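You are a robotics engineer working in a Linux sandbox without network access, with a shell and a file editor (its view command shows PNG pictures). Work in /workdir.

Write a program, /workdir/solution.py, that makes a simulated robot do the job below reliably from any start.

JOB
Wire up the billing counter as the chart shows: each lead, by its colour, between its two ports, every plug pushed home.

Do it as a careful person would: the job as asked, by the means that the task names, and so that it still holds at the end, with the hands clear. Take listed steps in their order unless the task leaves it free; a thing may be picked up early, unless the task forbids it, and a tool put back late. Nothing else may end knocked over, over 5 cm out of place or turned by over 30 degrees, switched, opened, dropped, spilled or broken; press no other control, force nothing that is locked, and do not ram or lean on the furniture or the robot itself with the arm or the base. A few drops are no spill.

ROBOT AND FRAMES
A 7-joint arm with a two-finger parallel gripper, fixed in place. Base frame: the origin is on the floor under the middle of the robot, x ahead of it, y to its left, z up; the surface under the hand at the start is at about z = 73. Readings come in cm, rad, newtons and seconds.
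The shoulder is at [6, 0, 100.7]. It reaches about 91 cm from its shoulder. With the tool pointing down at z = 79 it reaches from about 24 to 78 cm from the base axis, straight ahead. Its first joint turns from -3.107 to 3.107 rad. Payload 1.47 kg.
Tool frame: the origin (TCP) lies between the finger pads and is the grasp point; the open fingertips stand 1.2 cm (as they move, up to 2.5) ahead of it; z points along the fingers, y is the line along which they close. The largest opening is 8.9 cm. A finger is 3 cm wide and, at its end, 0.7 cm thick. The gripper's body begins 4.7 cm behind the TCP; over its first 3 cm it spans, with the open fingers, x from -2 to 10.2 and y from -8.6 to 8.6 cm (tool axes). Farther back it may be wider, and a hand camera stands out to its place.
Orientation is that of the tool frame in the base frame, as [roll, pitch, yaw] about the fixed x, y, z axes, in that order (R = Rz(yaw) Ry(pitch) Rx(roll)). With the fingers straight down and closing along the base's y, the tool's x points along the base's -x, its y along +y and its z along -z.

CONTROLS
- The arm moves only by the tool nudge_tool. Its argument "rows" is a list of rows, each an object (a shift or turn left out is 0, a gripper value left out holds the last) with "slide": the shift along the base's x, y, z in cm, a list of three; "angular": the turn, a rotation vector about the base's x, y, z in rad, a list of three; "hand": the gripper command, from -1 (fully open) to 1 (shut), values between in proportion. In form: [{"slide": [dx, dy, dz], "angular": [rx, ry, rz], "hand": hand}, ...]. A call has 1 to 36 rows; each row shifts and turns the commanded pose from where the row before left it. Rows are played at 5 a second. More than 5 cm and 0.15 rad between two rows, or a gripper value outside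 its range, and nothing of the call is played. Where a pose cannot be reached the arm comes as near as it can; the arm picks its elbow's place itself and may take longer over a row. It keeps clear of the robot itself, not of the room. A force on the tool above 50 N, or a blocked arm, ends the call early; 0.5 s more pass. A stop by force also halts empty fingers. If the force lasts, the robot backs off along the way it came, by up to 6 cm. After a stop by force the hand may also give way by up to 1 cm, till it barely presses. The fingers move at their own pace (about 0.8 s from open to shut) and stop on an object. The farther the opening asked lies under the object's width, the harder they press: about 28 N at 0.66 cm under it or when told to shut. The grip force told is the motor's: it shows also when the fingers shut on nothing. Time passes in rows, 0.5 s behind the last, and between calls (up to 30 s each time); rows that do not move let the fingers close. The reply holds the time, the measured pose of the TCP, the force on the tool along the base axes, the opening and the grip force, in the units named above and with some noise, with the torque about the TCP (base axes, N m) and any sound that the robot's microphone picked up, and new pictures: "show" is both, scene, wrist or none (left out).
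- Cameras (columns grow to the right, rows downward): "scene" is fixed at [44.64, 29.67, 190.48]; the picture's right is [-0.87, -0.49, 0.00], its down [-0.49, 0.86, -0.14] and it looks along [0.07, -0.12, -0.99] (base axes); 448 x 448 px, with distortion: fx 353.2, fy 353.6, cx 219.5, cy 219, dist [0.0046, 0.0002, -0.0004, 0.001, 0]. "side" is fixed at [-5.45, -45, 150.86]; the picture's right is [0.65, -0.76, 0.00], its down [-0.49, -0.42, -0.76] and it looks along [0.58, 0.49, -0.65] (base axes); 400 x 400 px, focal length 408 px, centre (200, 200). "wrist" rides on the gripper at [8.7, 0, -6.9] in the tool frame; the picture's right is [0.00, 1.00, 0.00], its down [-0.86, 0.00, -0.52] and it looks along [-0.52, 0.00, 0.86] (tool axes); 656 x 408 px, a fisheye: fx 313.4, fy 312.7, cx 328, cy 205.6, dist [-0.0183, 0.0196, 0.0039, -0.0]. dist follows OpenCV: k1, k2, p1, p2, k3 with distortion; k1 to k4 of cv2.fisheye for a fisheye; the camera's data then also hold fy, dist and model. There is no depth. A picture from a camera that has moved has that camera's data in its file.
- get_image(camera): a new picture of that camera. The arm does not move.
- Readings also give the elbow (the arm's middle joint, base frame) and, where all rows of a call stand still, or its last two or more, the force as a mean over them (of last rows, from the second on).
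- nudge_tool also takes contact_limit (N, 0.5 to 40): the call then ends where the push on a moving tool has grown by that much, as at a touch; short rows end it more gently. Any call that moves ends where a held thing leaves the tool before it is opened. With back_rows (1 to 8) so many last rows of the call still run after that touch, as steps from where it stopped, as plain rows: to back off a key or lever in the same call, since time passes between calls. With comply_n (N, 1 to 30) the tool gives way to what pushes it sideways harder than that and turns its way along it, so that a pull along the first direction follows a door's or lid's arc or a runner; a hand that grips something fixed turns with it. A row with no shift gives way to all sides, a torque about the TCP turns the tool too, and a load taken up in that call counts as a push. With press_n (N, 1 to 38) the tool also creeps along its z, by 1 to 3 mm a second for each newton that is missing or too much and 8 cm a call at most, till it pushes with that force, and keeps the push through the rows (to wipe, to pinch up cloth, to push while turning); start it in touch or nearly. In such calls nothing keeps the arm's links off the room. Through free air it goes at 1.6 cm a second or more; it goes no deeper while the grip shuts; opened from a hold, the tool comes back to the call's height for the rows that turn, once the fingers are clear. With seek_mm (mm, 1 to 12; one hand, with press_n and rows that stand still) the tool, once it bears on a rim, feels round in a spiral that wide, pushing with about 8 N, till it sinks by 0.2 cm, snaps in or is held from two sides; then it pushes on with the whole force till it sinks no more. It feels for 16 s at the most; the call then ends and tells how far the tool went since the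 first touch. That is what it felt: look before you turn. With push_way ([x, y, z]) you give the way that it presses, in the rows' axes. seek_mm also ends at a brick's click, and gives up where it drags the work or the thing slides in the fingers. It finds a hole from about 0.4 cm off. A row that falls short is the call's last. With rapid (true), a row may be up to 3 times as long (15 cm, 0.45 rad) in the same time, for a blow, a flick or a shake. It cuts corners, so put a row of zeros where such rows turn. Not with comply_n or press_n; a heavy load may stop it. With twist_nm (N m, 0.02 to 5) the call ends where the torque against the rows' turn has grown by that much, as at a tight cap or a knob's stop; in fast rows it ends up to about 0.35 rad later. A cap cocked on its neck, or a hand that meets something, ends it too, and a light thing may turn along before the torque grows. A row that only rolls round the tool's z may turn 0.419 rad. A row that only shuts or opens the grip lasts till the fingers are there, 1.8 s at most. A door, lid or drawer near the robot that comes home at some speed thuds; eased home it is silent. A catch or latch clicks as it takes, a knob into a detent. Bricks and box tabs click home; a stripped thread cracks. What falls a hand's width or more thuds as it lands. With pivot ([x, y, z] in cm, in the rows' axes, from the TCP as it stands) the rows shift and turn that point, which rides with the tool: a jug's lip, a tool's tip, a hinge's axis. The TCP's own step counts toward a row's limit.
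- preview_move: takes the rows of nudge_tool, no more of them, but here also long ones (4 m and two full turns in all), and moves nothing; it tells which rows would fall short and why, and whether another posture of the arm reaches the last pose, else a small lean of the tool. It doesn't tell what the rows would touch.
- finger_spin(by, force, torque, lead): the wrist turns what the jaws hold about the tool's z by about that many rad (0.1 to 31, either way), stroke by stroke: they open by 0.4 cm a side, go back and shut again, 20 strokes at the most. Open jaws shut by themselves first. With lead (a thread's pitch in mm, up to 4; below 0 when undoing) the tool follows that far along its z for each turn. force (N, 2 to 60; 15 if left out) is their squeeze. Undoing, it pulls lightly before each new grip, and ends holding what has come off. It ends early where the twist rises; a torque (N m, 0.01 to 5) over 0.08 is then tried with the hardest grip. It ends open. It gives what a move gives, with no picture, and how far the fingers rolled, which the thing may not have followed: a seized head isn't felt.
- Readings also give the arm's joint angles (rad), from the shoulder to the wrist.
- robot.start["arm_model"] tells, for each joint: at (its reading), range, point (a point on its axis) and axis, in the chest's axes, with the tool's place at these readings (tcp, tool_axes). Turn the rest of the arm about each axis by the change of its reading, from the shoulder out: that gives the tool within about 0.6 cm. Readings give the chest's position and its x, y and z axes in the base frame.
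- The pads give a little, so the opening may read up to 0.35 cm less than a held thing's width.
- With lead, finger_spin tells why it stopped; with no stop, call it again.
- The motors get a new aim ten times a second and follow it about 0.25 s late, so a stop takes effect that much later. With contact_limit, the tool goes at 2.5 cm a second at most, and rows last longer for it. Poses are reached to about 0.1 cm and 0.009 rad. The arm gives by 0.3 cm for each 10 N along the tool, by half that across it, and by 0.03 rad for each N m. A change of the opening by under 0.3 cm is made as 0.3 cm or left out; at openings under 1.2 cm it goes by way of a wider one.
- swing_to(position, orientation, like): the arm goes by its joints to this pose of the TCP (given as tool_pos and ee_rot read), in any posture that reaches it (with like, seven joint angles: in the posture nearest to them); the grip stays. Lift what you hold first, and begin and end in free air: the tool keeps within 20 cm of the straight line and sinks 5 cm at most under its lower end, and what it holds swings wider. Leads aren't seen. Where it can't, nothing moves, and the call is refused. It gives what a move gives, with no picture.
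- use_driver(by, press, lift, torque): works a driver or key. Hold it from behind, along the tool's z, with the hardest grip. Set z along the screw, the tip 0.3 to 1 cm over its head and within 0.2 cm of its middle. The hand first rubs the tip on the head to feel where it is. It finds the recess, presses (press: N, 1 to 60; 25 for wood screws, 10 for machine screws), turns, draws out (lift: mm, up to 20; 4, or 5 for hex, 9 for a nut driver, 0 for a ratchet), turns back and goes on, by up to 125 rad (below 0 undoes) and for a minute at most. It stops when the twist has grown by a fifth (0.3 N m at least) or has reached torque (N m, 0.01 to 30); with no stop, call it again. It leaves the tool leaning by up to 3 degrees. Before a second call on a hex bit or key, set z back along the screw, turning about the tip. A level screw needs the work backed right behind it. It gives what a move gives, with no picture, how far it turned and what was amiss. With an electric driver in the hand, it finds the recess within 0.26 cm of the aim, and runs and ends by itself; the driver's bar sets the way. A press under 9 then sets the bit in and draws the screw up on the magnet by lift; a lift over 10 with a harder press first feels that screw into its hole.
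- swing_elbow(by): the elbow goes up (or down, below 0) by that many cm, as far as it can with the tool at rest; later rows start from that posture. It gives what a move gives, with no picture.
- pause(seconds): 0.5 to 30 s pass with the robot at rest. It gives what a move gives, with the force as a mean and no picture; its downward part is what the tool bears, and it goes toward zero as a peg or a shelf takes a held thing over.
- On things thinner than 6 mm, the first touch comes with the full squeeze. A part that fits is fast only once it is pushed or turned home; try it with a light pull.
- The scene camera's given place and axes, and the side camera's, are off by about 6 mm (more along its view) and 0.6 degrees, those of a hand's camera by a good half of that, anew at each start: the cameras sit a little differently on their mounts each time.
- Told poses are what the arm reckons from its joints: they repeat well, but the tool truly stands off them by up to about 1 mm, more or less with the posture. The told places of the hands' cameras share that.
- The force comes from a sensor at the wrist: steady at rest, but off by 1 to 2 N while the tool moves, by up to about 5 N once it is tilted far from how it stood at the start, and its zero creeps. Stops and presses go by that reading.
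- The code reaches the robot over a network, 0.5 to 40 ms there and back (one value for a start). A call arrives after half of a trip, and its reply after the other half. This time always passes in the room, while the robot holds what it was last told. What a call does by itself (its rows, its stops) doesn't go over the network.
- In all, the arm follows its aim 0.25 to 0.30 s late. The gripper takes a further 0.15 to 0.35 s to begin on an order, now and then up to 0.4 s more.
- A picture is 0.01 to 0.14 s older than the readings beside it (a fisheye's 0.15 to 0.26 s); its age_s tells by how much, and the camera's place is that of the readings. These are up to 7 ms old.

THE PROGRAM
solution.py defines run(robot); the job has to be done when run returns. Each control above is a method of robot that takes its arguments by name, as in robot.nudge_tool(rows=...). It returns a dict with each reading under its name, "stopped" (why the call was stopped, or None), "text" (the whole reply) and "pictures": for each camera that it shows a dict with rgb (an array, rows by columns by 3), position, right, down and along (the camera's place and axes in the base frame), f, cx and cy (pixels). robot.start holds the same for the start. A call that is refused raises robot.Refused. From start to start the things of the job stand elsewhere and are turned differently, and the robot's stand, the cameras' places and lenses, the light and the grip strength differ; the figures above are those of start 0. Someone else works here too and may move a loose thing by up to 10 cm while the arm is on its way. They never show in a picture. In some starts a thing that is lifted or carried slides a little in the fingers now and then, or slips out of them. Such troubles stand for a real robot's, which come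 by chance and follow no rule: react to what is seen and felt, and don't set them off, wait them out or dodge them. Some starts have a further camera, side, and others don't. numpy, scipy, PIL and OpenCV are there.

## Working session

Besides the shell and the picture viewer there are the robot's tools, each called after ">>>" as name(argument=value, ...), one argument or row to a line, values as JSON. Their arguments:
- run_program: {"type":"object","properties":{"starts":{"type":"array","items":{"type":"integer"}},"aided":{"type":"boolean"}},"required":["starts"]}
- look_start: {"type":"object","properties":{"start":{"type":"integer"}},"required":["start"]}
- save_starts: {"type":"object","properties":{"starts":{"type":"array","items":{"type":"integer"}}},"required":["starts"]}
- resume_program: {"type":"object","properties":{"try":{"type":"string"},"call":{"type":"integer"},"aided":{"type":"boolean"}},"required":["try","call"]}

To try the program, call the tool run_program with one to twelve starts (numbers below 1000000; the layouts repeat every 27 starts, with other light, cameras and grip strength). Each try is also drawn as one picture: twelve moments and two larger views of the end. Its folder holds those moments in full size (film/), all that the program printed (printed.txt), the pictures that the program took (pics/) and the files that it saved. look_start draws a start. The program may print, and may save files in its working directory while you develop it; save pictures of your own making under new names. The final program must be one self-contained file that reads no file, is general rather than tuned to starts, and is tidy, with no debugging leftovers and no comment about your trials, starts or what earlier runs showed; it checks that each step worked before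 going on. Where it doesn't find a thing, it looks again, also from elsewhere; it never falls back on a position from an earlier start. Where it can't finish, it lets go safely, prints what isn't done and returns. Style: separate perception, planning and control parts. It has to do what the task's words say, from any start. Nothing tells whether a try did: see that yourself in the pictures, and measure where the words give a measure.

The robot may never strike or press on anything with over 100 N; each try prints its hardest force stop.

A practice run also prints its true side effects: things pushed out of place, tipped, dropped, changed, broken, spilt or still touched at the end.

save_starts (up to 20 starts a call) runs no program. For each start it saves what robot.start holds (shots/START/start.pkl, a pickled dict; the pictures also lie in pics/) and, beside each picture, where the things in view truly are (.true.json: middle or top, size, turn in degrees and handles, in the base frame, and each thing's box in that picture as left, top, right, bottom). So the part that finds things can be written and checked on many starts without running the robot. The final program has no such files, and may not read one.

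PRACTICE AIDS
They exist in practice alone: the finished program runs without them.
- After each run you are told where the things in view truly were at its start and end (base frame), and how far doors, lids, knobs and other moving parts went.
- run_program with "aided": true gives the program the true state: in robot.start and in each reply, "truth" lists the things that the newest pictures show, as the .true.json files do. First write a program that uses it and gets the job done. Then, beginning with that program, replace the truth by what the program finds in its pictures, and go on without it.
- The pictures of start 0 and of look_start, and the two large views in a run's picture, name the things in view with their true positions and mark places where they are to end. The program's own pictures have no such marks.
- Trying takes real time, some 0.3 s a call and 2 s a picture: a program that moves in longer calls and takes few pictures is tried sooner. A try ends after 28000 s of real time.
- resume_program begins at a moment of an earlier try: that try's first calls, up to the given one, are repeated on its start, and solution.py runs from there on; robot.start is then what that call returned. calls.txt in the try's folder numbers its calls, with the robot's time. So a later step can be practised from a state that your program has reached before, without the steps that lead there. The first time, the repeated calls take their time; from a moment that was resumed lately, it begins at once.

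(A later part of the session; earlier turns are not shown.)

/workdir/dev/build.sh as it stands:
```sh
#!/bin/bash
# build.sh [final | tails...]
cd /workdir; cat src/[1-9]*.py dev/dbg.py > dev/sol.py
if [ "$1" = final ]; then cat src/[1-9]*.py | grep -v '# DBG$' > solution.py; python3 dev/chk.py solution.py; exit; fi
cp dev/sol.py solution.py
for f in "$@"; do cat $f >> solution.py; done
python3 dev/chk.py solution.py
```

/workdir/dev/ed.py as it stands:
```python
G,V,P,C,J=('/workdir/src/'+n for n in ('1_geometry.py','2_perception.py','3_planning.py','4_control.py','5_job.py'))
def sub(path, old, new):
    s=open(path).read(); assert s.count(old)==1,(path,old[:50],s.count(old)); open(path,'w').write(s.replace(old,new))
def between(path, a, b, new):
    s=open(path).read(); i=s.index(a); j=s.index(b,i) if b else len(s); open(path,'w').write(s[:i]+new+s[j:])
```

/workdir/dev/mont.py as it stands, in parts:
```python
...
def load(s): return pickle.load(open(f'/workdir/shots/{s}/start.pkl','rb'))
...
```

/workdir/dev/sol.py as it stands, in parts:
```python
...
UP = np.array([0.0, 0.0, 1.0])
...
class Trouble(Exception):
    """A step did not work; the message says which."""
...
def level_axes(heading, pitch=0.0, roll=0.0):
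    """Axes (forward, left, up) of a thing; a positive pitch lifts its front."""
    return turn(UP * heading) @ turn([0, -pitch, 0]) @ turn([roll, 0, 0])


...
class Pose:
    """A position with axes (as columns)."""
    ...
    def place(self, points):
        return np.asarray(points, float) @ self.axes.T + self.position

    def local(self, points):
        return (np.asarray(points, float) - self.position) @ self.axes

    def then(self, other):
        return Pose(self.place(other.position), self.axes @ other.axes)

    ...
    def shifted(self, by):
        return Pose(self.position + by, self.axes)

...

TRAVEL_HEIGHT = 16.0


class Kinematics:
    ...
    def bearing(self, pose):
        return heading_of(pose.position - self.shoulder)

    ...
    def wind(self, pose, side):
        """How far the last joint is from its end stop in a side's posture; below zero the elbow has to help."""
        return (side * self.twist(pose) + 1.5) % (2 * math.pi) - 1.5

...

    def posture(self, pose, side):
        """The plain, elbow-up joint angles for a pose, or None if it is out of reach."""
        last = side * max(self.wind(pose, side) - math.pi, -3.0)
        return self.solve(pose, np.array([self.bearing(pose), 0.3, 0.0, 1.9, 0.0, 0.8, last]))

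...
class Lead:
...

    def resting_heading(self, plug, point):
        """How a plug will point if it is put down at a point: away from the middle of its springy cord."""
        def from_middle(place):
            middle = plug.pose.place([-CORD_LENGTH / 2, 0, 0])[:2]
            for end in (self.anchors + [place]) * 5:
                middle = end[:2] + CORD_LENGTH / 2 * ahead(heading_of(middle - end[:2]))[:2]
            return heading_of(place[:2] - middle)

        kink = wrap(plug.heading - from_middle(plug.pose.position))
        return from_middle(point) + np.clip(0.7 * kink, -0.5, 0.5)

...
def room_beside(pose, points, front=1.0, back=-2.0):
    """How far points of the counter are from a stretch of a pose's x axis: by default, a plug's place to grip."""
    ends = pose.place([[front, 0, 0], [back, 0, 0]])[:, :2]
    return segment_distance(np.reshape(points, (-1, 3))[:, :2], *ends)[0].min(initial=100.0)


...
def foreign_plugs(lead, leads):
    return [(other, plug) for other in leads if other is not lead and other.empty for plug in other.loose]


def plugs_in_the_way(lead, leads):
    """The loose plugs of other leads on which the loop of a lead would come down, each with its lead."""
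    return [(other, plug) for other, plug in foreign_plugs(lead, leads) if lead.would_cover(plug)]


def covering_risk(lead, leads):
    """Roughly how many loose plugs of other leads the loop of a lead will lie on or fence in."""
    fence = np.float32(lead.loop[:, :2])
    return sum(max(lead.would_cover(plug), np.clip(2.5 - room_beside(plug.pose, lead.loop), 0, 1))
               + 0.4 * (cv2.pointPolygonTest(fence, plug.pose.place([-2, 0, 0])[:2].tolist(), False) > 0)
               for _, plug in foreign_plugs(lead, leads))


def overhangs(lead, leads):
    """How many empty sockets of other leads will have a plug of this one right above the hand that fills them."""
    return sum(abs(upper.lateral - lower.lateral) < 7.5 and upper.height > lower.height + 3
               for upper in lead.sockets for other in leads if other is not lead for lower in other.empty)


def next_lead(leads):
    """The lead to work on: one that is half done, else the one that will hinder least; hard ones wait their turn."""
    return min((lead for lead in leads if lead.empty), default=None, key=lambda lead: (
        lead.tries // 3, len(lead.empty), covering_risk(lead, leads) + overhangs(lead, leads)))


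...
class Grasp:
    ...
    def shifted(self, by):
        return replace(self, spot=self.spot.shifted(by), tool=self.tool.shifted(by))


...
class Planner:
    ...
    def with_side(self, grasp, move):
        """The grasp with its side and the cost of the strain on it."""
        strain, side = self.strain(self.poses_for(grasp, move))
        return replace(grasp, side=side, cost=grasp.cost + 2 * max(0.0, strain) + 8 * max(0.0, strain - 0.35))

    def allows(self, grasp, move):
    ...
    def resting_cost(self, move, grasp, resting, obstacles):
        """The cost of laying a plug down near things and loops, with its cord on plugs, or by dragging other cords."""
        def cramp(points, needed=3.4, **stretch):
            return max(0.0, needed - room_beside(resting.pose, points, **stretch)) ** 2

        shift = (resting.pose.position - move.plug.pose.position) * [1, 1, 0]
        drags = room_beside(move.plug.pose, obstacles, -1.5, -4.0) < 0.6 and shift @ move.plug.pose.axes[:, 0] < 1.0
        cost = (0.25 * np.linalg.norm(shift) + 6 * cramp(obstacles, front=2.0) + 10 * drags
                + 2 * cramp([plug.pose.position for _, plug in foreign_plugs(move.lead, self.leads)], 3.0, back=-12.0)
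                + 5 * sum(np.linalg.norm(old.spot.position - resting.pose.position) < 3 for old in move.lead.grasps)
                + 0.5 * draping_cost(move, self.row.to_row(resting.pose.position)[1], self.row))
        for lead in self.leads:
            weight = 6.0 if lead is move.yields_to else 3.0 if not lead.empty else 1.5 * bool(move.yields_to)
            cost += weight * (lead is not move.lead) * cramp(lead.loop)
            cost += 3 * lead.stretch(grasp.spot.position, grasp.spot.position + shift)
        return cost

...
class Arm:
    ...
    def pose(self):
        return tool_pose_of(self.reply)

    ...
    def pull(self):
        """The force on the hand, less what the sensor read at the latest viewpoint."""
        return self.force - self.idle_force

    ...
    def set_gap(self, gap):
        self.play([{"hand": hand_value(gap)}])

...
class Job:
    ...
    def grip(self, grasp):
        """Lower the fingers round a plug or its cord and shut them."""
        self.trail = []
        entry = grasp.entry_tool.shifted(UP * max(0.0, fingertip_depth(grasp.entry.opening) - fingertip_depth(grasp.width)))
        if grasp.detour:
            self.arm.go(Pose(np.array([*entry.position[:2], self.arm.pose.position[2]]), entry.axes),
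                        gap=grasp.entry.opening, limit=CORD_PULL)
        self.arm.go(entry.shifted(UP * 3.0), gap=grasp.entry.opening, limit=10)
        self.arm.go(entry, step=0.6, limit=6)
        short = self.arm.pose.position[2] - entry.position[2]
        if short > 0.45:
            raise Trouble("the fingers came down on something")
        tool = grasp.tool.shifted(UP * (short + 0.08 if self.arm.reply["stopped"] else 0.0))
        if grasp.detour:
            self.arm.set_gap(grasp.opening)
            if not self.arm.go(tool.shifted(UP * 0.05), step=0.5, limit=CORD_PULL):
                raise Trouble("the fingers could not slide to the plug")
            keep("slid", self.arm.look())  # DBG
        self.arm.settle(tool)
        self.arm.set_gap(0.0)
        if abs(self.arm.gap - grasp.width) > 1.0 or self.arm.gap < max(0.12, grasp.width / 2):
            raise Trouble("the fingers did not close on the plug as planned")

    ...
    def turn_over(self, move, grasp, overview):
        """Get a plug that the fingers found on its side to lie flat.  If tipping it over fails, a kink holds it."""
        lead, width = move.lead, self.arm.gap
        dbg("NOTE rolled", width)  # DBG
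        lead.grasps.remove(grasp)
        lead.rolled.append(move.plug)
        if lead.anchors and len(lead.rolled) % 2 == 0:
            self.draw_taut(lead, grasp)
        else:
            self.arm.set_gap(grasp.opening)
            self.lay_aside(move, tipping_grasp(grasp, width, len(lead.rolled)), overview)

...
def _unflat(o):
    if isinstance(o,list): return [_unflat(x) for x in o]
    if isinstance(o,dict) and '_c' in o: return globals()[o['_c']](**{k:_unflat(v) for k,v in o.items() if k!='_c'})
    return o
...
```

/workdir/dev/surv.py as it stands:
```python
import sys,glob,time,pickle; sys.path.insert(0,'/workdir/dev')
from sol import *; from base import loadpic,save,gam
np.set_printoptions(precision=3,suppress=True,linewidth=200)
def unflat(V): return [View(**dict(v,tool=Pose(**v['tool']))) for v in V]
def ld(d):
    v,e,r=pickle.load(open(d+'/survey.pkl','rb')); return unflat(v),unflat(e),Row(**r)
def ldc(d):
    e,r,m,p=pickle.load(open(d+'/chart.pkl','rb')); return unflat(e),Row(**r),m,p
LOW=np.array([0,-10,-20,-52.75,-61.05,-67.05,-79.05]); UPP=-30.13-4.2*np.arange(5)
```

```bash
cd /workdir; grep "^survey" runs/034_start3[01]/log.txt | cut -c1-160; grep "^socket\|held\|  out\|seated" runs/034_start30/log.txt | awk '/^socket/{printf "\n%s %s:",$2,$3;next} /held/{sub(/.*port/,"port");sub(/ k .*/,"");printf " {%s}",$0;next} /out/{gsub(/\[|\]/," ");printf " (%s %s %s|%d%s)",$2,$3,$4,-$5,$8;next}' | sed 's/  */ /g' | cut -c1-520 | grep "{"
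```

```text
runs/034_start30/log.txt:survey 0.0 56.48 [ 0.08 -0.1  -0.09 -0.   -0.   -0.01] 16 12 ['vid', 'mod', 'USB', 'USB', 'DC', 'mod']
runs/034_start31/log.txt:survey 0.001 56.52 [ 0.04  0.06 -0.82  0.    0.   -0.  ] 16 12 ['vid', 'mod', 'USB', 'USB', 'DC', 'mod']
yellow 2: {port [ 0. -0.02] 0.75} (0.95 0.01 -0.1|5) (0.49 -0.03 -0.18|6) (0.26 -0.05 -0.14|21SNAP) (0.26 -0.05 -0.14|21SNAP)
yellow 1: {port [-0.06 -0.01] 0.91} (0.91 0.15 -0.08|5) { play 8 {'press_n': 14, 'push_way': [0.9999999964135351, 8.469315103768747e-05, 0.0], 'seek_mm': 4} t235.0 p[53.18 39.29 79.36] q[ 0.46 0.62 0.29 1.77 -0.49 0.65 -2.12] F[-1. 1.2 -0.4] g1.72 stopped in row 8: it sank and bears again, or is held from two sides; ['stopped in row 8: it sank and bears again, or is held from two sides; the commanded pose is now the measured one']} (0.67 0.27 -0.26|1seek) (0.28 0.17 -0.18|16SNAP) (0.28 0.17 -0.18|16SNAP)
blue 2: {port [ 0.02 -0.03] 0.8} (0.83 -0.04 -0.09|10) (0.83 -0.04 -0.09|10) (0.23 -0.02 -0.12|19SNAP) (0.23 -0.02 -0.12|19SNAP)
blue 1: {port [-0.03 0.02] 0.89} (0.9 0.08 -0.17|9) (0.7 0.13 -0.19|7) (0.22 0.07 -0.18|19SNAP) (0.22 0.07 -0.18|19SNAP)
purple 2: {port [ 0.03 -0.01] 0.9} (1.11 -0.11 0.16|11) (0.69 -0.11 0.16|11) {port [ 0.04 -0. ] 0.9} (0.32 -0.03 -0.15|9) { play 8 {'press_n': 14, 'push_way': [0.9999999964135351, 8.469315103768747e-05, 0.0], 'seek_mm': 4} t503.9 p[53.58 29.44 79.37] q[ 0.5 0.45 0.08 2.04 -0.32 0.51 -2.32] F[-1.1 0.8 -0.8] g1.8 stopped in row 8: it sank and bears again, or is held from two sides; ['heard: snap', 'stopped in row 8: it sank and bears again, or is held from two sides; the commanded pose is now the measured one']} (-0.
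purple 1: {port [0. 0.] 0.78} (0.75 -0. -0.17|8) (0.75 -0. -0.17|8) (0.21 0. -0.19|18SNAP) (0.21 0. -0.19|18SNAP)
red 2: {port [ 0.01 -0.02] 0.91} (0.85 -0.03 -0.16|10) (0.85 -0.03 -0.16|10) (0.69 -0.01 -0.18|19) (0.23 -0.03 -0.21|25SNAP) (0.23 -0.03 -0.21|25SNAP)
red 1: {port [-0.04 0.02] 0.8} (1.15 0.05 0.21|12) (0.79 0.05 0.22|12) {port [-0.04 0.04] 0.8} (0.34 0.08 -0.13|8) { play 8 {'press_n': 14, 'push_way': [0.9999999964135351, 8.469315103768747e-05, 0.0], 'seek_mm': 4} t916.3 p[53.61 2.53 85.64] q[-1.7 -0.38 1.76 2.35 0.64 0.58 2.75] F[-0.4 0.5 -0.3] g1.41 stopped in row 8: it sank and bears again, or is held from two sides; ['heard: snap', 'stopped in row 8: it sank and bears again, or is held from two sides; the commanded pose is now the measured one']} (-0.16 0.07 
orange 2: {port [-0.06 0.04] 0.82} (1.08 0.12 0.13|9) (0.69 0.12 0.14|9) {port [-0.07 0.07] 0.81} (0.48 0.1 -0.2|9) { play 8 {'press_n': 14, 'push_way': [0.9999999964135351, 8.469315103768747e-05, 0.0], 'seek_mm': 4} t1060.0 p[53.22 6.77 85.98] q[-1.59 -0.47 1.72 2.32 0.74 0.67 2.79] F[-1.1 1.1 -0.5] g1.8 stopped in row 8: it sank and bears again, or is held from two sides; ['stopped in row 8: it sank and bears again, or is held from two sides; the commanded pose is now the measured one']} (0.2 -0.02 -0.34|1seek) (
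orange 1: {port [ 0.13 -0.03] 0.91} (1. -0.15 -0.09|9) (0.69 -0.15 -0.09|9) {port [ 0.1 -0.05] 0.9} (0.63 -0.12 0.02|10) (0.46 -0.21 -0.16|7) (0.36 -0.17 -0.06|18) (-0.04 -0.14 -0.03|27SNAP) (-0.04 -0.14 -0.03|27SNAP)
green 2: {port [-0.04 -0.01] 0.78} (0.95 0.04 -0.08|7) { play 8 {'press_n': 14, 'push_way': [0.9999999964135351, 8.469315103768747e-05, 0.0], 'seek_mm': 4} t1286.9 p[ 53.34 -11.69 79.46] q[-0.5 0.24 0.3 2.48 0.48 0.06 2.44] F[-1.7 1.1 -0.8] g1.72 stopped in row 8: it sank and bears again, or is held from two sides; ['heard: snap', 'stopped in row 8: it sank and bears again, or is held from two sides; the commanded pose is now the measured one']} (0.29 0. -0.3|1seek) (0.29 0. -0.3|1seek)
green 1: {port [-0.08 0.02] 0.79} (1.48 0.03 -0.12|10) (1.09 0.03 -0.11|10) {port [-0.1 0.02] 0.78} (0.63 0.12 -0.05|7) (0.33 0.09 -0.39|5) (-0.08 0.06 -0.34|18SNAP) (-0.08 0.06 -0.34|18SNAP)
```

```bash
cd /workdir/dev; python3 - <<'E'
from ed import *
sub(J,'''        tool = grasp.tool.shifted(UP * (short + 0.08 if self.arm.reply["stopped"] else 0.0))
''','''        touching = self.arm.reply["stopped"] or self.arm.pull[2] > 1.8
        tool = grasp.tool.shifted(UP * (short + 0.1 if touching else 0.0))
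''')
sub(J,'''        if abs(self.arm.gap - grasp.width) > 1.0 or self.arm.gap < max(0.12, grasp.width / 2):
            raise''','''        if self.arm.reply["stopped"] or not 0.3 * grasp.width < self.arm.gap < grasp.width + 1.0:
            self.arm.set_gap(grasp.opening)
            raise''')
sub(J,'''        lead.grasps.remove(grasp)
''','''        if width > grasp.width and sum(old.direct for old in lead.grasps) < 2:
            raise Trouble("the fingers closed on more than the plug")
        lead.grasps.remove(grasp)
''')
sub(P,'''    def posture(self, pose, side):''','''    def flips(self, pose, side):
        """Whether the elbow has to help while the upper arm leans back, which takes the first joint to its stop."""
        radius = np.linalg.norm((pose.position - self.shoulder)[:2])
        return radius < 48 and self.wind(pose, side) < 0.12 and side * self.bearing(pose) > -0.1

    def posture(self, pose, side):''')
sub(P,'''        return replace(grasp, side=side, cost=grasp.cost + 2 * max(0.0, strain) + 8 * max(0.0, strain - 0.35))
''','''        cost = 2 * max(0.0, strain) + 8 * max(0.0, strain - 0.35) + 8 * (grasp.direct and self.model.flips(grasp.tool, side))
        return replace(grasp, side=side, cost=grasp.cost + cost)
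''')
sub(P,'''    def resting_heading(self, plug, point):''','''    def would_snare(self, other, plug):
        """Whether a plug of another lead, if its partner goes first, will be dragged against the loop of this one."""
        far = max((socket.home.pose for socket in other.empty), key=lambda home: abs(home.local(plug.pose.position)[1]))
        into, left, _ = far.local(plug.pose.position)
        dragged = far.then(Pose(np.array([into, np.clip(left, -TAUT_SPAN, TAUT_SPAN), 0]), level_axes(1.2 * np.sign(left))))
        return not other.anchors and abs(left) > TAUT_SPAN - 6 and room_beside(dragged, self.loop, back=-4.0) < 3.0

    def resting_heading(self, plug, point):''')
sub(P,'''TRAVEL_HEIGHT = 16.0
''','''TRAVEL_HEIGHT = 16.0
TAUT_SPAN = 37.0
''')
sub(P,'''               + 0.4 * (cv2.pointPolygonTest(fence, plug.pose.place([-2, 0, 0])[:2].tolist(), False) > 0)
               for _, plug in foreign_plugs(lead, leads))''','''               + 0.4 * (cv2.pointPolygonTest(fence, plug.pose.place([-2, 0, 0])[:2].tolist(), False) > 0)
               + 2.0 * lead.would_snare(other, plug) for other, plug in foreign_plugs(lead, leads))''')
sub(P,'''will lie on or fence in."""''','''will lie on, fence in or snare."""''')
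sub(P,'''            cost += weight * (lead is not move.lead) * cramp(lead.loop)
''','''            cost += weight * (lead is not move.lead) * cramp(lead.loop) + (lead is move.yields_to) * cramp(lead.loop, 5.0)
''')
E
cd ..; bash dev/build.sh; cat > dev/t_ord.py <<'E'
from surv import *
import pickle,sol
for d in sorted(glob.glob('/workdir/runs/034_*'))+sorted(glob.glob('/workdir/runs/028_*')):
    f=sorted(glob.glob(d+'/s*.pkl'),key=lambda f:float(f.split('/s')[-1][:-4]))[0]
    row,leads,*_=pickle.load(open(f,'rb')); leads=sol._unflat(leads)
    s=' '.join(f'{l.colour[:2]}{covering_risk(l,leads):.1f}+{overhangs(l,leads)}' for l in leads)
    o=[]
    while l:=next_lead(leads):
        o.append(l.colour[:2]+'*'*len(plugs_in_the_way(l,leads))+'!'*sum(l.would_snare(*p) for p in foreign_plugs(l,leads)))
        for k in l.sockets: k.seated=True
    print(d[-2:],s,' '.join(o))
E
cd dev; python3 t_ord.py
```

```text
unused ['load_state']
27 bl1.0+0 ye0.8+0 pu1.4+0 or3.2+0 re3.4+1 gr0.4+0 gr ye bl pu re* or
28 bl7.0+0 ye2.8+0 pu0.0+0 or2.1+0 re3.4+1 gr1.4+0 pu gr* or re ye** bl
29 bl4.4+0 ye1.0+0 pu1.4+0 or3.2+0 re2.8+1 gr0.4+0 gr re* or ye bl pu
30 bl4.4+0 ye1.3+0 pu2.4+0 or2.8+0 re3.0+1 gr1.4+0 ye bl* pu gr* or* re
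31 bl1.0+0 ye2.2+0 pu0.4+0 or2.8+0 re6.4+1 gr1.0+0 pu ye bl gr* or* re
32 bl2.4+0 ye2.8+0 pu1.0+0 or2.9+0 re2.0+1 gr1.0+0 pu* gr* re* or bl* ye
33 bl6.4+0 ye1.4+0 pu4.0+0 or2.2+0 re6.8+1 gr0.4+0 gr or re ye* bl* pu
34 bl0.4+0 ye2.2+0 pu1.4+0 or1.8+0 re1.0+1 gr1.4+0 bl pu ye gr* re or
35 bl1.8+0 ye2.2+0 pu1.0+0 or4.2+0 re3.4+1 gr0.4+0 gr pu* bl ye re! or
36 bl3.0+0 ye3.8+0 pu1.0+0 or3.1+0 re1.0+1 gr1.0+0 pu* gr* re* or ye** bl
37 bl6.4+0 ye2.8+0 pu1.0+0 or2.8+0 re2.8+1 gr0.9+0 gr or re pu* ye* bl
38 bl1.4+0 ye3.2+0 pu1.0+0 or2.8+0 re1.4+1 gr1.0+0 pu* bl ye gr* re or
15 bl3.4+0 ye2.8+0 pu1.0+0 or2.9+0 re1.0+1 gr0.4+0 gr re or pu* ye* bl
21 bl3.4+0 ye2.4+0 pu0.3+0 or2.5+0 re1.0+1 gr1.0+0 pu gr* re or ye* bl
22 bl1.0+0 ye1.8+0 pu1.4+0 or2.4+0 re1.0+1 gr0.1+0 gr re or bl* pu ye
23 bl2.8+0 ye4.2+0 pu0.0+0 or2.9+0 re0.0+1 gr1.4+0 pu bl ye re gr or
24 bl4.4+0 ye4.2+0 pu1.0+0 or2.4+0 re4.4+1 gr1.4+0 pu* gr* ye* bl or** re
25 bl0.5+0 ye3.2+0 pu1.0+0 or2.8+0 re6.0+1 gr1.0+0 bl pu ye gr* or* re
26 bl1.0+0 ye2.4+0 pu1.0+0 or1.2+0 re5.8+1 gr1.4+0 bl* pu ye or gr* re
```

>>> run_program(
  starts=[39,40,41,42,43,44,45,46,47,48,49,50],
)

```text
start 39: the program ran to its end; ended at 1157 s after 419 calls; force stops 0; side effects: none; picture: runs/035_start39/film.png
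truly, at the start (base frame, cm): yellow lead middle [1.4, 67.0, 73.3]; yellow plug middle [10.5, 78.1, 73.7], turned -54.0 degrees; yellow plug middle [14.7, 72.3, 73.7], turned -54.0 degrees; blue lead middle [13.5, 55.3, 73.3]; blue plug middle [22.1, 66.5, 73.6], turned -53.0 degrees; blue plug middle [26.5, 60.7, 73.6], turned -53.0 degrees; purple lead middle [21.2, 47.5, 73.3]; purple plug middle [30.7, 57.9, 73.6], turned -57.0 degrees; purple plug middle [34.6, 51.9, 73.6], turned -57.0 degrees; green lead middle [33.4, 33.3, 73.3]; green plug middle [39.8, 46.1, 73.7], turned -41.0 degrees; green plug middle [45.2, 41.4, 73.7], turned -41.0 degrees; red lead middle [39.6, 25.5, 73.3]; red plug middle [47.0, 37.5, 73.7], turned -46.0 degrees; red plug middle [52.0, 32.3, 73.7], turned -46.0 degrees; orange lead middle [42.3, 3.9, 73.2]
truly, at the end (base frame, cm): yellow lead middle [22.4, 53.0, 76.8]; yellow plug middle [21.7, 70.4, 77.0], turned -44.0 degrees; yellow plug middle [38.8, 53.3, 83.4], turned -45.0 degrees; blue lead middle [18.1, 58.9, 76.7]; blue plug middle [14.5, 77.3, 76.9], turned -44.0 degrees; blue plug middle [35.7, 56.1, 83.4], turned -45.0 degrees; purple lead middle [27.0, 47.3, 76.7]; purple plug middle [28.6, 63.2, 76.9], turned -44.0 degrees; purple plug middle [41.7, 50.2, 83.4], turned -45.0 degrees; green lead middle [47.8, 28.7, 78.2]; green plug middle [51.8, 40.3, 77.0], turned -46.0 degrees; green plug middle [57.7, 34.4, 77.0], turned -45.0 degrees; red lead middle [51.6, 26.8, 79.7]; red plug middle [47.6, 44.2, 83.4], turned -44.0 degrees; red plug middle [70.3, 21.6, 77.0], turned -47.0 degrees; orange lead middle [45.6, 29.9, 77.0]
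All plugs are home.

start 40: the program ran to its end; ended at 1672 s after 644 calls; force stops 0; side effects: none; picture: runs/035_start40/film.png
truly, at the start (base frame, cm): yellow lead middle [32.5, 43.1, 73.3]; yellow plug middle [46.6, 40.7, 73.7], turned -114.0 degrees; yellow plug middle [43.6, 34.2, 73.7], turned -114.0 degrees; blue lead middle [36.1, 23.2, 73.3]; blue plug middle [49.5, 27.7, 73.6], turned -86.0 degrees; blue plug middle [50.0, 20.5, 73.6], turned -86.0 degrees; purple lead middle [34.7, -0.4, 73.3]; purple plug middle [45.5, 8.7, 73.6], turned -65.0 degrees; purple plug middle [48.6, 2.2, 73.6], turned -65.0 degrees; green lead middle [35.7, -11.9, 73.3]; green plug middle [47.9, -4.5, 73.7], turned -73.0 degrees; green plug middle [50.0, -11.3, 73.7], turned -73.0 degrees; red lead middle [39.3, -34.0, 73.5]; red plug middle [48.3, -23.4, 73.7], turned -55.0 degrees; red plug middle [52.4, -29.3, 73.7], turned -55.0 degrees; orange lead middle [22.2, -30.2, 73.1]
truly, at the end (base frame, cm): yellow lead middle [43.6, 16.8, 76.3]; yellow plug middle [55.1, 29.5, 77.0], turned -89.0 degrees; yellow plug middle [55.1, 5.2, 83.4], turned -91.0 degrees; blue lead middle [44.7, 23.8, 76.4]; blue plug middle [54.9, 39.5, 77.0], turned -88.0 degrees; blue plug middle [54.9, 9.4, 83.3], turned -90.0 degrees; purple lead middle [43.2, 8.5, 76.3]; purple plug middle [54.9, 19.5, 77.0], turned -90.0 degrees; purple plug middle [54.9, 1.1, 83.4], turned -91.0 degrees; green lead middle [41.7, -17.9, 74.5]; green plug middle [55.1, -13.2, 77.0], turned -89.0 degrees; green plug middle [55.1, -21.5, 77.0], turned -90.0 degrees; red lead middle [44.8, -22.9, 76.9]; red plug middle [55.0, -7.4, 83.4], turned -90.0 degrees; red plug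 middle [55.0, -39.4, 77.0], turned -91.0 degrees; orange lead middle [43.8, -14.6, 76.3]
Setback: the plug sits badly between the fingers.
All plugs are home.

start 41: the program ran to its end; ended at 1279 s after 447 calls; force stops 0; side effects: none; picture: runs/035_start41/film.png
truly, at the start (base frame, cm): yellow lead middle [6.7, 53.5, 73.3]; yellow plug middle [6.9, 67.7, 73.7], turned -15.0 degrees; yellow plug middle [13.9, 65.8, 73.7], turned -15.0 degrees; blue lead middle [13.3, 37.4, 73.3]; blue plug middle [20.3, 49.5, 73.6], turned -47.0 degrees; blue plug middle [25.4, 44.8, 73.6], turned -45.0 degrees; purple lead middle [19.0, 40.3, 73.4]; purple plug middle [29.9, 49.8, 73.6], turned -64.0 degrees; purple plug middle [32.5, 42.7, 73.6], turned -58.0 degrees; green lead middle [33.5, 30.6, 73.3]; green plug middle [42.7, 41.5, 73.7], turned -55.0 degrees; green plug middle [46.8, 35.6, 73.7], turned -55.0 degrees; red lead middle [36.3, 15.8, 73.4]; red plug middle [45.8, 26.6, 73.7], turned -58.0 degrees; red plug middle [49.8, 19.4, 73.7], turned -55.0 degrees; orange lead middle [50.0, 17.7, 73.3]
truly, at the end (base frame, cm): yellow lead middle [21.3, 54.6, 76.7]; yellow plug middle [21.6, 70.5, 77.0], turned -46.0 degrees; yellow plug middle [38.8, 53.3, 83.4], turned -45.0 degrees; blue lead middle [19.1, 58.3, 76.6]; blue plug middle [14.5, 77.3, 77.0], turned -43.0 degrees; blue plug middle [35.7, 56.1, 83.4], turned -45.0 degrees; purple lead middle [26.8, 47.5, 76.8]; purple plug middle [28.6, 63.2, 77.0], turned -45.0 degrees; purple plug middle [41.6, 50.2, 83.3], turned -46.0 degrees; green lead middle [45.1, 27.9, 74.7]; green plug middle [51.8, 40.3, 77.0], turned -46.0 degrees; green plug middle [57.7, 34.4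, 77.0], turned -45.0 degrees; red lead middle [52.0, 25.9, 76.5]; red plug middle [47.7, 44.2, 83.3], turned -43.0 degrees; red plug middle [70.3, 21.5, 76.9], turned -45.0 degrees; orange lead middle [44.6, 30.6, 76.9]
Setback: the lead caught on something.
All plugs are home.

start 42: the program ran to its end; ended at 1757 s after 621 calls; force stops 0; side effects: none; picture: runs/035_start42/film.png
truly, at the start (base frame, cm): yellow lead middle [13.3, 53.9, 73.4]; yellow plug middle [15.4, 67.9, 73.7], turned -26.0 degrees; yellow plug middle [22.2, 65.3, 73.7], turned -23.0 degrees; blue lead middle [15.2, 49.9, 73.4]; blue plug middle [24.5, 60.5, 73.7], turned -51.0 degrees; blue plug middle [28.4, 54.6, 73.6], turned -56.0 degrees; purple lead middle [32.2, 31.6, 73.3]; purple plug middle [33.6, 45.6, 73.6], turned -20.0 degrees; purple plug middle [40.4, 43.1, 73.6], turned -20.0 degrees; green lead middle [41.7, 19.1, 73.3]; green plug middle [41.2, 33.2, 73.7], turned -18.0 degrees; green plug middle [48.3, 31.8, 73.7], turned -13.0 degrees; red lead middle [41.9, 12.1, 73.4]; red plug middle [49.0, 24.2, 73.7], turned -37.0 degrees; red plug middle [53.9, 19.4, 73.7], turned -47.0 degrees; orange lead middle [54.3, -5.0, 73.3]
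truly, at the end (base frame, cm): yellow lead middle [26.5, 49.6, 76.2]; yellow plug middle [25.2, 66.9, 77.0], turned -43.0 degrees; yellow plug middle [42.3, 49.7, 83.4], turned -46.0 degrees; blue lead middle [23.4, 57.4, 77.4]; blue plug middle [18.0, 73.8, 77.0], turned 138.0 degrees; blue plug middle [39.3, 52.6, 83.4], turned 134.0 degrees; purple lead middle [28.6, 48.5, 77.0]; purple plug middle [32.1, 59.7, 77.0], turned -47.0 degrees; purple plug middle [45.2, 46.6, 83.4], turned -46.0 degrees; green lead middle [48.5, 24.6, 74.5]; green plug middle [55.4, 36.7, 77.0], turned -45.0 degrees; green plug middle [61.3, 30.9, 77.0], turned -45.0 degrees; red lead middle [55.1, 22.7, 76.9]; red plug middle [51.2, 40.7, 83.4], turned -45.0 degrees; red plug middle [73.9, 18.0, 77.0], turned -45.0 degrees; orange lead middle [48.2, 27.5, 76.4]
Setback: the fingers could not slide to the plug.
Setback: the blue cord was not where it had been seen.
Setback: the fingers came down on something.
Setback: the fingers did not close on the plug as planned.
Setback: the lead caught on something.
All plugs are home.

start 43: the program ran to its end; ended at 1077 s after 439 calls; force stops 0; side effects: none; picture: runs/035_start43/film.png
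truly, at the start (base frame, cm): yellow lead middle [36.9, 39.9, 73.3]; yellow plug middle [48.9, 47.6, 73.7], turned -72.0 degrees; yellow plug middle [51.2, 40.8, 73.7], turned -72.0 degrees; blue lead middle [31.4, 28.3, 73.3]; blue plug middle [45.4, 27.7, 73.6], turned -107.0 degrees; blue plug middle [43.3, 20.8, 73.6], turned -107.0 degrees; purple lead middle [32.5, 13.4, 73.3]; purple plug middle [46.5, 15.3, 73.6], turned -97.0 degrees; purple plug middle [45.6, 8.2, 73.6], turned -97.0 degrees; green lead middle [32.9, -2.4, 73.3]; green plug middle [46.9, 0.0, 73.7], turned -95.0 degrees; green plug middle [46.3, -7.1, 73.7], turned -95.0 degrees; red lead middle [35.0, -16.8, 73.3]; red plug middle [49.1, -16.0, 73.7], turned -102.0 degrees; red plug middle [47.6, -23.1, 73.7], turned -102.0 degrees; orange lead middle [22.5, -29.3, 73.1]
truly, at the end (base frame, cm): yellow lead middle [43.2, 22.1, 76.8]; yellow plug middle [55.1, 34.5, 77.0], turned -89.0 degrees; yellow plug middle [55.1, 10.2, 83.4], turned -90.0 degrees; blue lead middle [44.5, 28.4, 76.6]; blue plug middle [54.9, 44.5, 76.9], turned -89.0 degrees; blue plug middle [54.9, 14.4, 83.3], turned -90.0 degrees; purple lead middle [42.5, 14.9, 76.9]; purple plug middle [54.9, 24.5, 77.0], turned -89.0 degrees; purple plug middle [54.9, 6.0, 83.3], turned -90.0 degrees; green lead middle [41.6, -12.4, 74.7]; green plug middle [55.1, -8.2, 77.0], turned -89.0 degrees; green plug middle [55.1, -16.5, 77.0], turned -90.0 degrees; red lead middle [45.1, -17.8, 76.7]; red plug middle [55.0, -2.4, 83.4], turned -90.0 degrees; red plug middle [55.0, -34.5, 77.0], turned -90.0 degrees; orange lead middle [43.2, -9.7, 76.9]
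All plugs are home.

start 44: the program ran to its end; ended at 1187 s after 431 calls; force stops 0; side effects: none; picture: runs/035_start44/film.png
truly, at the start (base frame, cm): yellow lead middle [39.2, 45.7, 73.3]; yellow plug middle [51.6, 52.8, 73.7], turned -75.0 degrees; yellow plug middle [53.5, 45.9, 73.7], turned -75.0 degrees; blue lead middle [37.9, 32.6, 73.3]; blue plug middle [51.9, 34.6, 73.6], turned -97.0 degrees; blue plug middle [51.0, 27.4, 73.6], turned -97.0 degrees; purple lead middle [35.8, 13.6, 73.3]; purple plug middle [48.7, 19.4, 73.6], turned -81.0 degrees; purple plug middle [49.9, 12.3, 73.6], turned -81.0 degrees; green lead middle [37.7, -1.5, 73.3]; green plug middle [51.7, 1.2, 73.7], turned -94.0 degrees; green plug middle [51.2, -6.0, 73.7], turned -94.0 degrees; red lead middle [38.5, -17.1, 73.3]; red plug middle [51.4, -11.6, 73.7], turned -82.0 degrees; red plug middle [52.4, -18.7, 73.7], turned -82.0 degrees; orange lead middle [30.0, -29.9, 73.3]
truly, at the end (base frame, cm): yellow lead middle [49.0, 29.1, 77.4]; yellow plug middle [60.1, 39.5, 77.0], turned -90.0 degrees; yellow plug middle [60.1, 15.2, 83.4], turned -91.0 degrees; blue lead middle [49.7, 33.0, 76.5]; blue plug middle [59.9, 49.5, 77.0], turned -89.0 degrees; blue plug middle [59.9, 19.4, 83.4], turned -90.0 degrees; purple lead middle [47.6, 19.4, 76.8]; purple plug middle [59.9, 29.5, 77.0], turned -89.0 degrees; purple plug middle [59.9, 11.0, 83.3], turned -91.0 degrees; green lead middle [46.7, -7.6, 74.6]; green plug middle [60.1, -3.2, 77.0], turned -90.0 degrees; green plug middle [60.1, -11.5, 77.0], turned -90.0 degrees; red lead middle [49.9, -12.9, 76.9]; red plug middle [60.0, 2.6, 83.4], turned -90.0 degrees; red plug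 middle [60.0, -29.5, 77.0], turned -91.0 degrees; orange lead middle [48.1, -4.8, 76.8]
All plugs are home.

start 45: the program ran to its end; ended at 1242 s after 464 calls; force stops 0; side effects: none; picture: runs/035_start45/film.png
truly, at the start (base frame, cm): yellow lead middle [-6.7, 60.8, 73.3]; yellow plug middle [5.3, 68.5, 73.7], turned -72.0 degrees; yellow plug middle [7.5, 61.6, 73.7], turned -72.0 degrees; blue lead middle [9.2, 55.5, 73.3]; blue plug middle [19.8, 64.7, 73.6], turned -64.0 degrees; blue plug middle [23.0, 58.3, 73.6], turned -64.0 degrees; purple lead middle [19.7, 42.2, 73.3]; purple plug middle [25.9, 54.8, 73.6], turned -41.0 degrees; purple plug middle [31.4, 50.1, 73.6], turned -41.0 degrees; green lead middle [31.2, 26.1, 73.3]; green plug middle [39.4, 37.8, 73.7], turned -50.0 degrees; green plug middle [44.1, 32.3, 73.7], turned -50.0 degrees; red lead middle [49.7, 15.0, 73.4]; red plug middle [49.9, 29.5, 73.7], turned -13.0 degrees; red plug middle [56.4, 26.7, 73.7], turned -16.0 degrees; orange lead middle [55.3, 7.9, 73.4]
truly, at the end (base frame, cm): yellow lead middle [22.3, 53.0, 76.8]; yellow plug middle [21.7, 70.4, 77.0], turned -45.0 degrees; yellow plug middle [38.8, 53.3, 83.4], turned -45.0 degrees; blue lead middle [18.1, 58.9, 76.7]; blue plug middle [14.4, 77.4, 77.0], turned -44.0 degrees; blue plug middle [35.7, 56.1, 83.3], turned -45.0 degrees; purple lead middle [27.0, 47.3, 76.7]; purple plug middle [28.6, 63.2, 76.9], turned -43.0 degrees; purple plug middle [41.7, 50.2, 83.4], turned -45.0 degrees; green lead middle [45.3, 27.6, 74.7]; green plug middle [51.8, 40.3, 77.0], turned -45.0 degrees; green plug middle [57.7, 34.4, 77.0], turned -45.0 degrees; red lead middle [52.3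, 26.0, 76.6]; red plug middle [47.6, 44.2, 83.3], turned -44.0 degrees; red plug middle [70.3, 21.5, 76.9], turned -46.0 degrees; orange lead middle [45.0, 30.2, 76.9]
All plugs are home.

start 46: the program ran to its end; ended at 1708 s after 662 calls; force stops 0; side effects: none; picture: runs/035_start46/film.png
truly, at the start (base frame, cm): yellow lead middle [28.3, 38.6, 73.3]; yellow plug middle [40.1, 46.6, 73.7], turned -70.0 degrees; yellow plug middle [42.6, 39.9, 73.7], turned -70.0 degrees; blue lead middle [24.5, 24.6, 73.3]; blue plug middle [38.6, 24.9, 73.6], turned -104.0 degrees; blue plug middle [36.9, 17.9, 73.6], turned -104.0 degrees; purple lead middle [36.5, 7.8, 73.4]; purple plug middle [49.3, 13.3, 73.6], turned -79.0 degrees; purple plug middle [50.6, 6.4, 73.6], turned -88.0 degrees; green lead middle [31.6, 0.8, 73.4]; green plug middle [44.9, -0.5, 73.7], turned -113.0 degrees; green plug middle [44.3, -7.2, 73.7], turned -112.0 degrees; red lead middle [31.1, -21.7, 73.4]; red plug middle [44.2, -17.0, 73.7], turned -85.0 degrees; red plug middle [45.2, -24.2, 73.7], turned -86.0 degrees; orange lead middle [40.8, -21.5, 73.3]
truly, at the end (base frame, cm): yellow lead middle [43.2, 21.8, 76.8]; yellow plug middle [55.1, 34.4, 77.0], turned -88.0 degrees; yellow plug middle [55.1, 10.3, 83.4], turned -92.0 degrees; blue lead middle [47.1, 29.8, 77.5]; blue plug middle [54.9, 44.5, 77.0], turned -89.0 degrees; blue plug middle [54.9, 14.6, 83.4], turned -94.0 degrees; purple lead middle [42.6, 15.4, 76.7]; purple plug middle [54.9, 24.5, 76.9], turned -89.0 degrees; purple plug middle [54.9, 6.1, 83.3], turned -90.0 degrees; green lead middle [41.5, -12.9, 74.9]; green plug middle [55.1, -8.2, 76.9], turned -90.0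 degrees; green plug middle [55.1, -16.5, 77.0], turned -90.0 degrees; red lead middle [45.7, -17.4, 76.1]; red plug middle [54.9, -2.3, 83.4], turned -93.0 degrees; red plug middle [55.0, -34.5, 77.0], turned -91.0 degrees; orange lead middle [43.8, -9.4, 76.0]
Setback: the plug slipped out of the fingers.
All plugs are home.

start 47: the program ran to its end; ended at 1116 s after 417 calls; force stops 0; side effects: none; picture: runs/035_start47/film.png
truly, at the start (base frame, cm): yellow lead middle [-6.2, 57.9, 73.3]; yellow plug middle [3.9, 68.0, 73.7], turned -60.0 degrees; yellow plug middle [7.6, 61.8, 73.7], turned -59.0 degrees; blue lead middle [8.4, 46.1, 73.3]; blue plug middle [17.5, 56.9, 73.6], turned -55.0 degrees; blue plug middle [21.6, 51.1, 73.6], turned -55.0 degrees; purple lead middle [25.4, 34.9, 73.3]; purple plug middle [28.4, 48.7, 73.6], turned -27.0 degrees; purple plug middle [34.8, 45.4, 73.6], turned -27.0 degrees; green lead middle [33.7, 26.9, 73.3]; green plug middle [41.3, 39.0, 73.7], turned -47.0 degrees; green plug middle [46.2, 33.7, 73.7], turned -47.0 degrees; red lead middle [42.0, 11.9, 73.3]; red plug middle [46.7, 25.1, 73.7], turned -34.0 degrees; red plug middle [52.7, 21.1, 73.7], turned -34.0 degrees; orange lead middle [56.4, 13.7, 73.3]
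truly, at the end (base frame, cm): yellow lead middle [22.3, 52.9, 76.9]; yellow plug middle [21.7, 70.4, 77.0], turned -44.0 degrees; yellow plug middle [38.8, 53.3, 83.4], turned -45.0 degrees; blue lead middle [18.4, 58.8, 76.5]; blue plug middle [14.4, 77.4, 77.0], turned -44.0 degrees; blue plug middle [35.7, 56.1, 83.4], turned -45.0 degrees; purple lead middle [26.4, 47.9, 76.9]; purple plug middle [28.6, 63.3, 77.0], turned -45.0 degrees; purple plug middle [41.7, 50.2, 83.4], turned -45.0 degrees; green lead middle [45.4, 27.6, 74.6]; green plug middle [51.9, 40.2, 77.0], turned -45.0 degrees; green plug middle [57.7, 34.4, 77.0], turned -45.0 degrees; red lead middle [51.9, 26.2, 77.0]; red plug middle [47.6, 44.2, 83.3], turned -44.0 degrees; red plug middle [70.3, 21.5, 76.9], turned -45.0 degrees; orange lead middle [44.5, 30.8, 76.9]
Setback: the plug slipped out of the fingers.
All plugs are home.

start 48: the program ran to its end; ended at 1388 s after 527 calls; force stops 0; side effects: none; picture: runs/035_start48/film.png
truly, at the start (base frame, cm): yellow lead middle [38.1, 50.1, 73.3]; yellow plug middle [51.3, 55.6, 73.7], turned -82.0 degrees; yellow plug middle [52.3, 48.4, 73.7], turned -82.0 degrees; blue lead middle [33.0, 38.7, 73.3]; blue plug middle [46.3, 43.2, 73.6], turned -86.0 degrees; blue plug middle [46.8, 36.0, 73.6], turned -86.0 degrees; purple lead middle [33.1, 26.0, 73.3]; purple plug middle [46.4, 21.2, 73.6], turned -125.0 degrees; purple plug middle [42.3, 15.3, 73.6], turned -125.0 degrees; green lead middle [32.5, 2.6, 73.3]; green plug middle [45.5, 8.4, 73.7], turned -81.0 degrees; green plug middle [46.7, 1.3, 73.7], turned -81.0 degrees; red lead middle [31.8, -16.2, 73.3]; red plug middle [42.0,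 -6.5, 73.7], turned -62.0 degrees; red plug middle [45.5, -12.9, 73.7], turned -61.0 degrees; orange lead middle [30.5, -29.5, 73.3]
truly, at the end (base frame, cm): yellow lead middle [43.3, 31.6, 76.7]; yellow plug middle [55.1, 44.5, 77.0], turned -89.0 degrees; yellow plug middle [55.1, 20.3, 83.4], turned -90.0 degrees; blue lead middle [44.4, 38.9, 76.7]; blue plug middle [54.9, 54.5, 76.9], turned -90.0 degrees; blue plug middle [54.9, 24.4, 83.4], turned -90.0 degrees; purple lead middle [42.6, 24.2, 76.6]; purple plug middle [54.9, 34.5, 76.9], turned -89.0 degrees; purple plug middle [54.9, 16.0, 83.3], turned -90.0 degrees; green lead middle [41.6, -2.5, 74.6]; green plug middle [55.1, 1.8, 77.0], turned -90.0 degrees; green plug middle [55.1, -6.5, 77.0], turned -90.0 degrees; red lead middle [44.9, -8.0, 77.0]; red plug middle [54.9, 7.6, 83.3], turned -89.0 degrees; red plug middle [55.0, -24.5, 77.0], turned -90.0 degrees; orange lead middle [43.2, 0.2, 76.8]
All plugs are home.

start 49: the program ran to its end; ended at 1122 s after 424 calls; force stops 0; side effects: none; picture: runs/035_start49/film.png
truly, at the start (base frame, cm): yellow lead middle [33.0, 39.1, 73.3]; yellow plug middle [47.0, 36.3, 73.7], turned -116.0 degrees; yellow plug middle [43.9, 29.8, 73.7], turned -116.0 degrees; blue lead middle [37.1, 23.0, 73.3]; blue plug middle [51.2, 22.5, 73.6], turned -107.0 degrees; blue plug middle [49.1, 15.6, 73.6], turned -107.0 degrees; purple lead middle [35.7, 2.4, 73.3]; purple plug middle [48.3, 9.0, 73.6], turned -75.0 degrees; purple plug middle [49.6, 2.0, 73.6], turned -78.0 degrees; green lead middle [39.5, -8.3, 73.3]; green plug middle [53.5, -3.4, 73.7], turned -77.0 degrees; green plug middle [52.9, -10.3,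 73.7], turned -90.0 degrees; red lead middle [39.3, -30.3, 73.3]; red plug middle [50.6, -23.8, 73.7], turned -63.0 degrees; red plug middle [54.0, -30.2, 73.7], turned -62.0 degrees; orange lead middle [32.8, -40.6, 73.3]
truly, at the end (base frame, cm): yellow lead middle [48.2, 17.0, 76.8]; yellow plug middle [60.1, 29.5, 77.0], turned -88.0 degrees; yellow plug middle [60.1, 5.2, 83.4], turned -90.0 degrees; blue lead middle [49.5, 23.3, 76.6]; blue plug middle [59.9, 39.5, 76.9], turned -89.0 degrees; blue plug middle [59.9, 9.4, 83.4], turned -90.0 degrees; purple lead middle [48.4, 8.5, 76.5]; purple plug middle [59.9, 19.5, 77.0], turned -89.0 degrees; purple plug middle [59.9, 1.2, 83.4], turned -94.0 degrees; green lead middle [46.7, -17.8, 74.6]; green plug middle [60.1, -13.2, 77.0], turned -90.0 degrees; green plug middle [60.1, -21.5, 77.0], turned -90.0 degrees; red lead middle [50.1, -22.2, 76.9]; red plug middle [60.0, -7.4, 83.4], turned -90.0 degrees; red plug middle [59.9, -39.5, 76.9], turned -91.0 degrees; orange lead middle [48.2, -14.9, 76.9]
All plugs are home.

start 50: the program ran to its end; ended at 1341 s after 478 calls; force stops 0; side effects: none; picture: runs/035_start50/film.png
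truly, at the start (base frame, cm): yellow lead middle [33.8, 46.6, 73.3]; yellow plug middle [46.8, 52.5, 73.7], turned -80.0 degrees; yellow plug middle [48.0, 45.4, 73.7], turned -80.0 degrees; blue lead middle [44.5, 39.7, 73.3]; blue plug middle [58.7, 42.6, 73.6], turned -99.0 degrees; blue plug middle [57.6, 35.5, 73.6], turned -99.0 degrees; purple lead middle [43.3, 20.3, 73.3]; purple plug middle [57.0, 23.5, 73.6], turned -91.0 degrees; purple plug middle [56.8, 16.3, 73.6], turned -91.0 degrees; green lead middle [38.8, 9.7, 73.3]; green plug middle [53.0, 8.4, 73.7], turned -110.0 degrees; green plug middle [50.6, 1.7, 73.7], turned -110.0 degrees; red lead middle [39.0, -17.3, 73.3]; red plug middle [50.1, -8.7, 73.7], turned -68.0 degrees; red plug middle [52.9, -15.4, 73.7], turned -67.0 degrees; orange lead middle [30.2, -26.0, 73.3]
truly, at the end (base frame, cm): yellow lead middle [48.2, 26.7, 76.8]; yellow plug middle [60.1, 39.5, 77.0], turned -89.0 degrees; yellow plug middle [60.1, 15.3, 83.4], turned -90.0 degrees; blue lead middle [49.4, 33.7, 76.6]; blue plug middle [59.9, 49.5, 76.9], turned -90.0 degrees; blue plug middle [59.9, 19.5, 83.3], turned -91.0 degrees; purple lead middle [47.5, 19.4, 76.7]; purple plug middle [59.9, 29.5, 76.9], turned -88.0 degrees; purple plug middle [59.9, 11.0, 83.4], turned -90.0 degrees; green lead middle [46.6, -8.2, 75.0]; green plug middle [60.1, -3.2, 77.0], turned -90.0 degrees; green plug middle [60.1, -11.5, 77.0], turned -90.0 degrees; red lead middle [50.5, -12.9, 76.0]; red plug middle [59.9, 2.6, 83.3], turned -90.0 degrees; red plug middle [60.0, -29.4, 77.0], turned -91.0 degrees; orange lead middle [48.8, -4.4, 76.0]
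Setback: the plug slipped out of the fingers.
All plugs are home.
```

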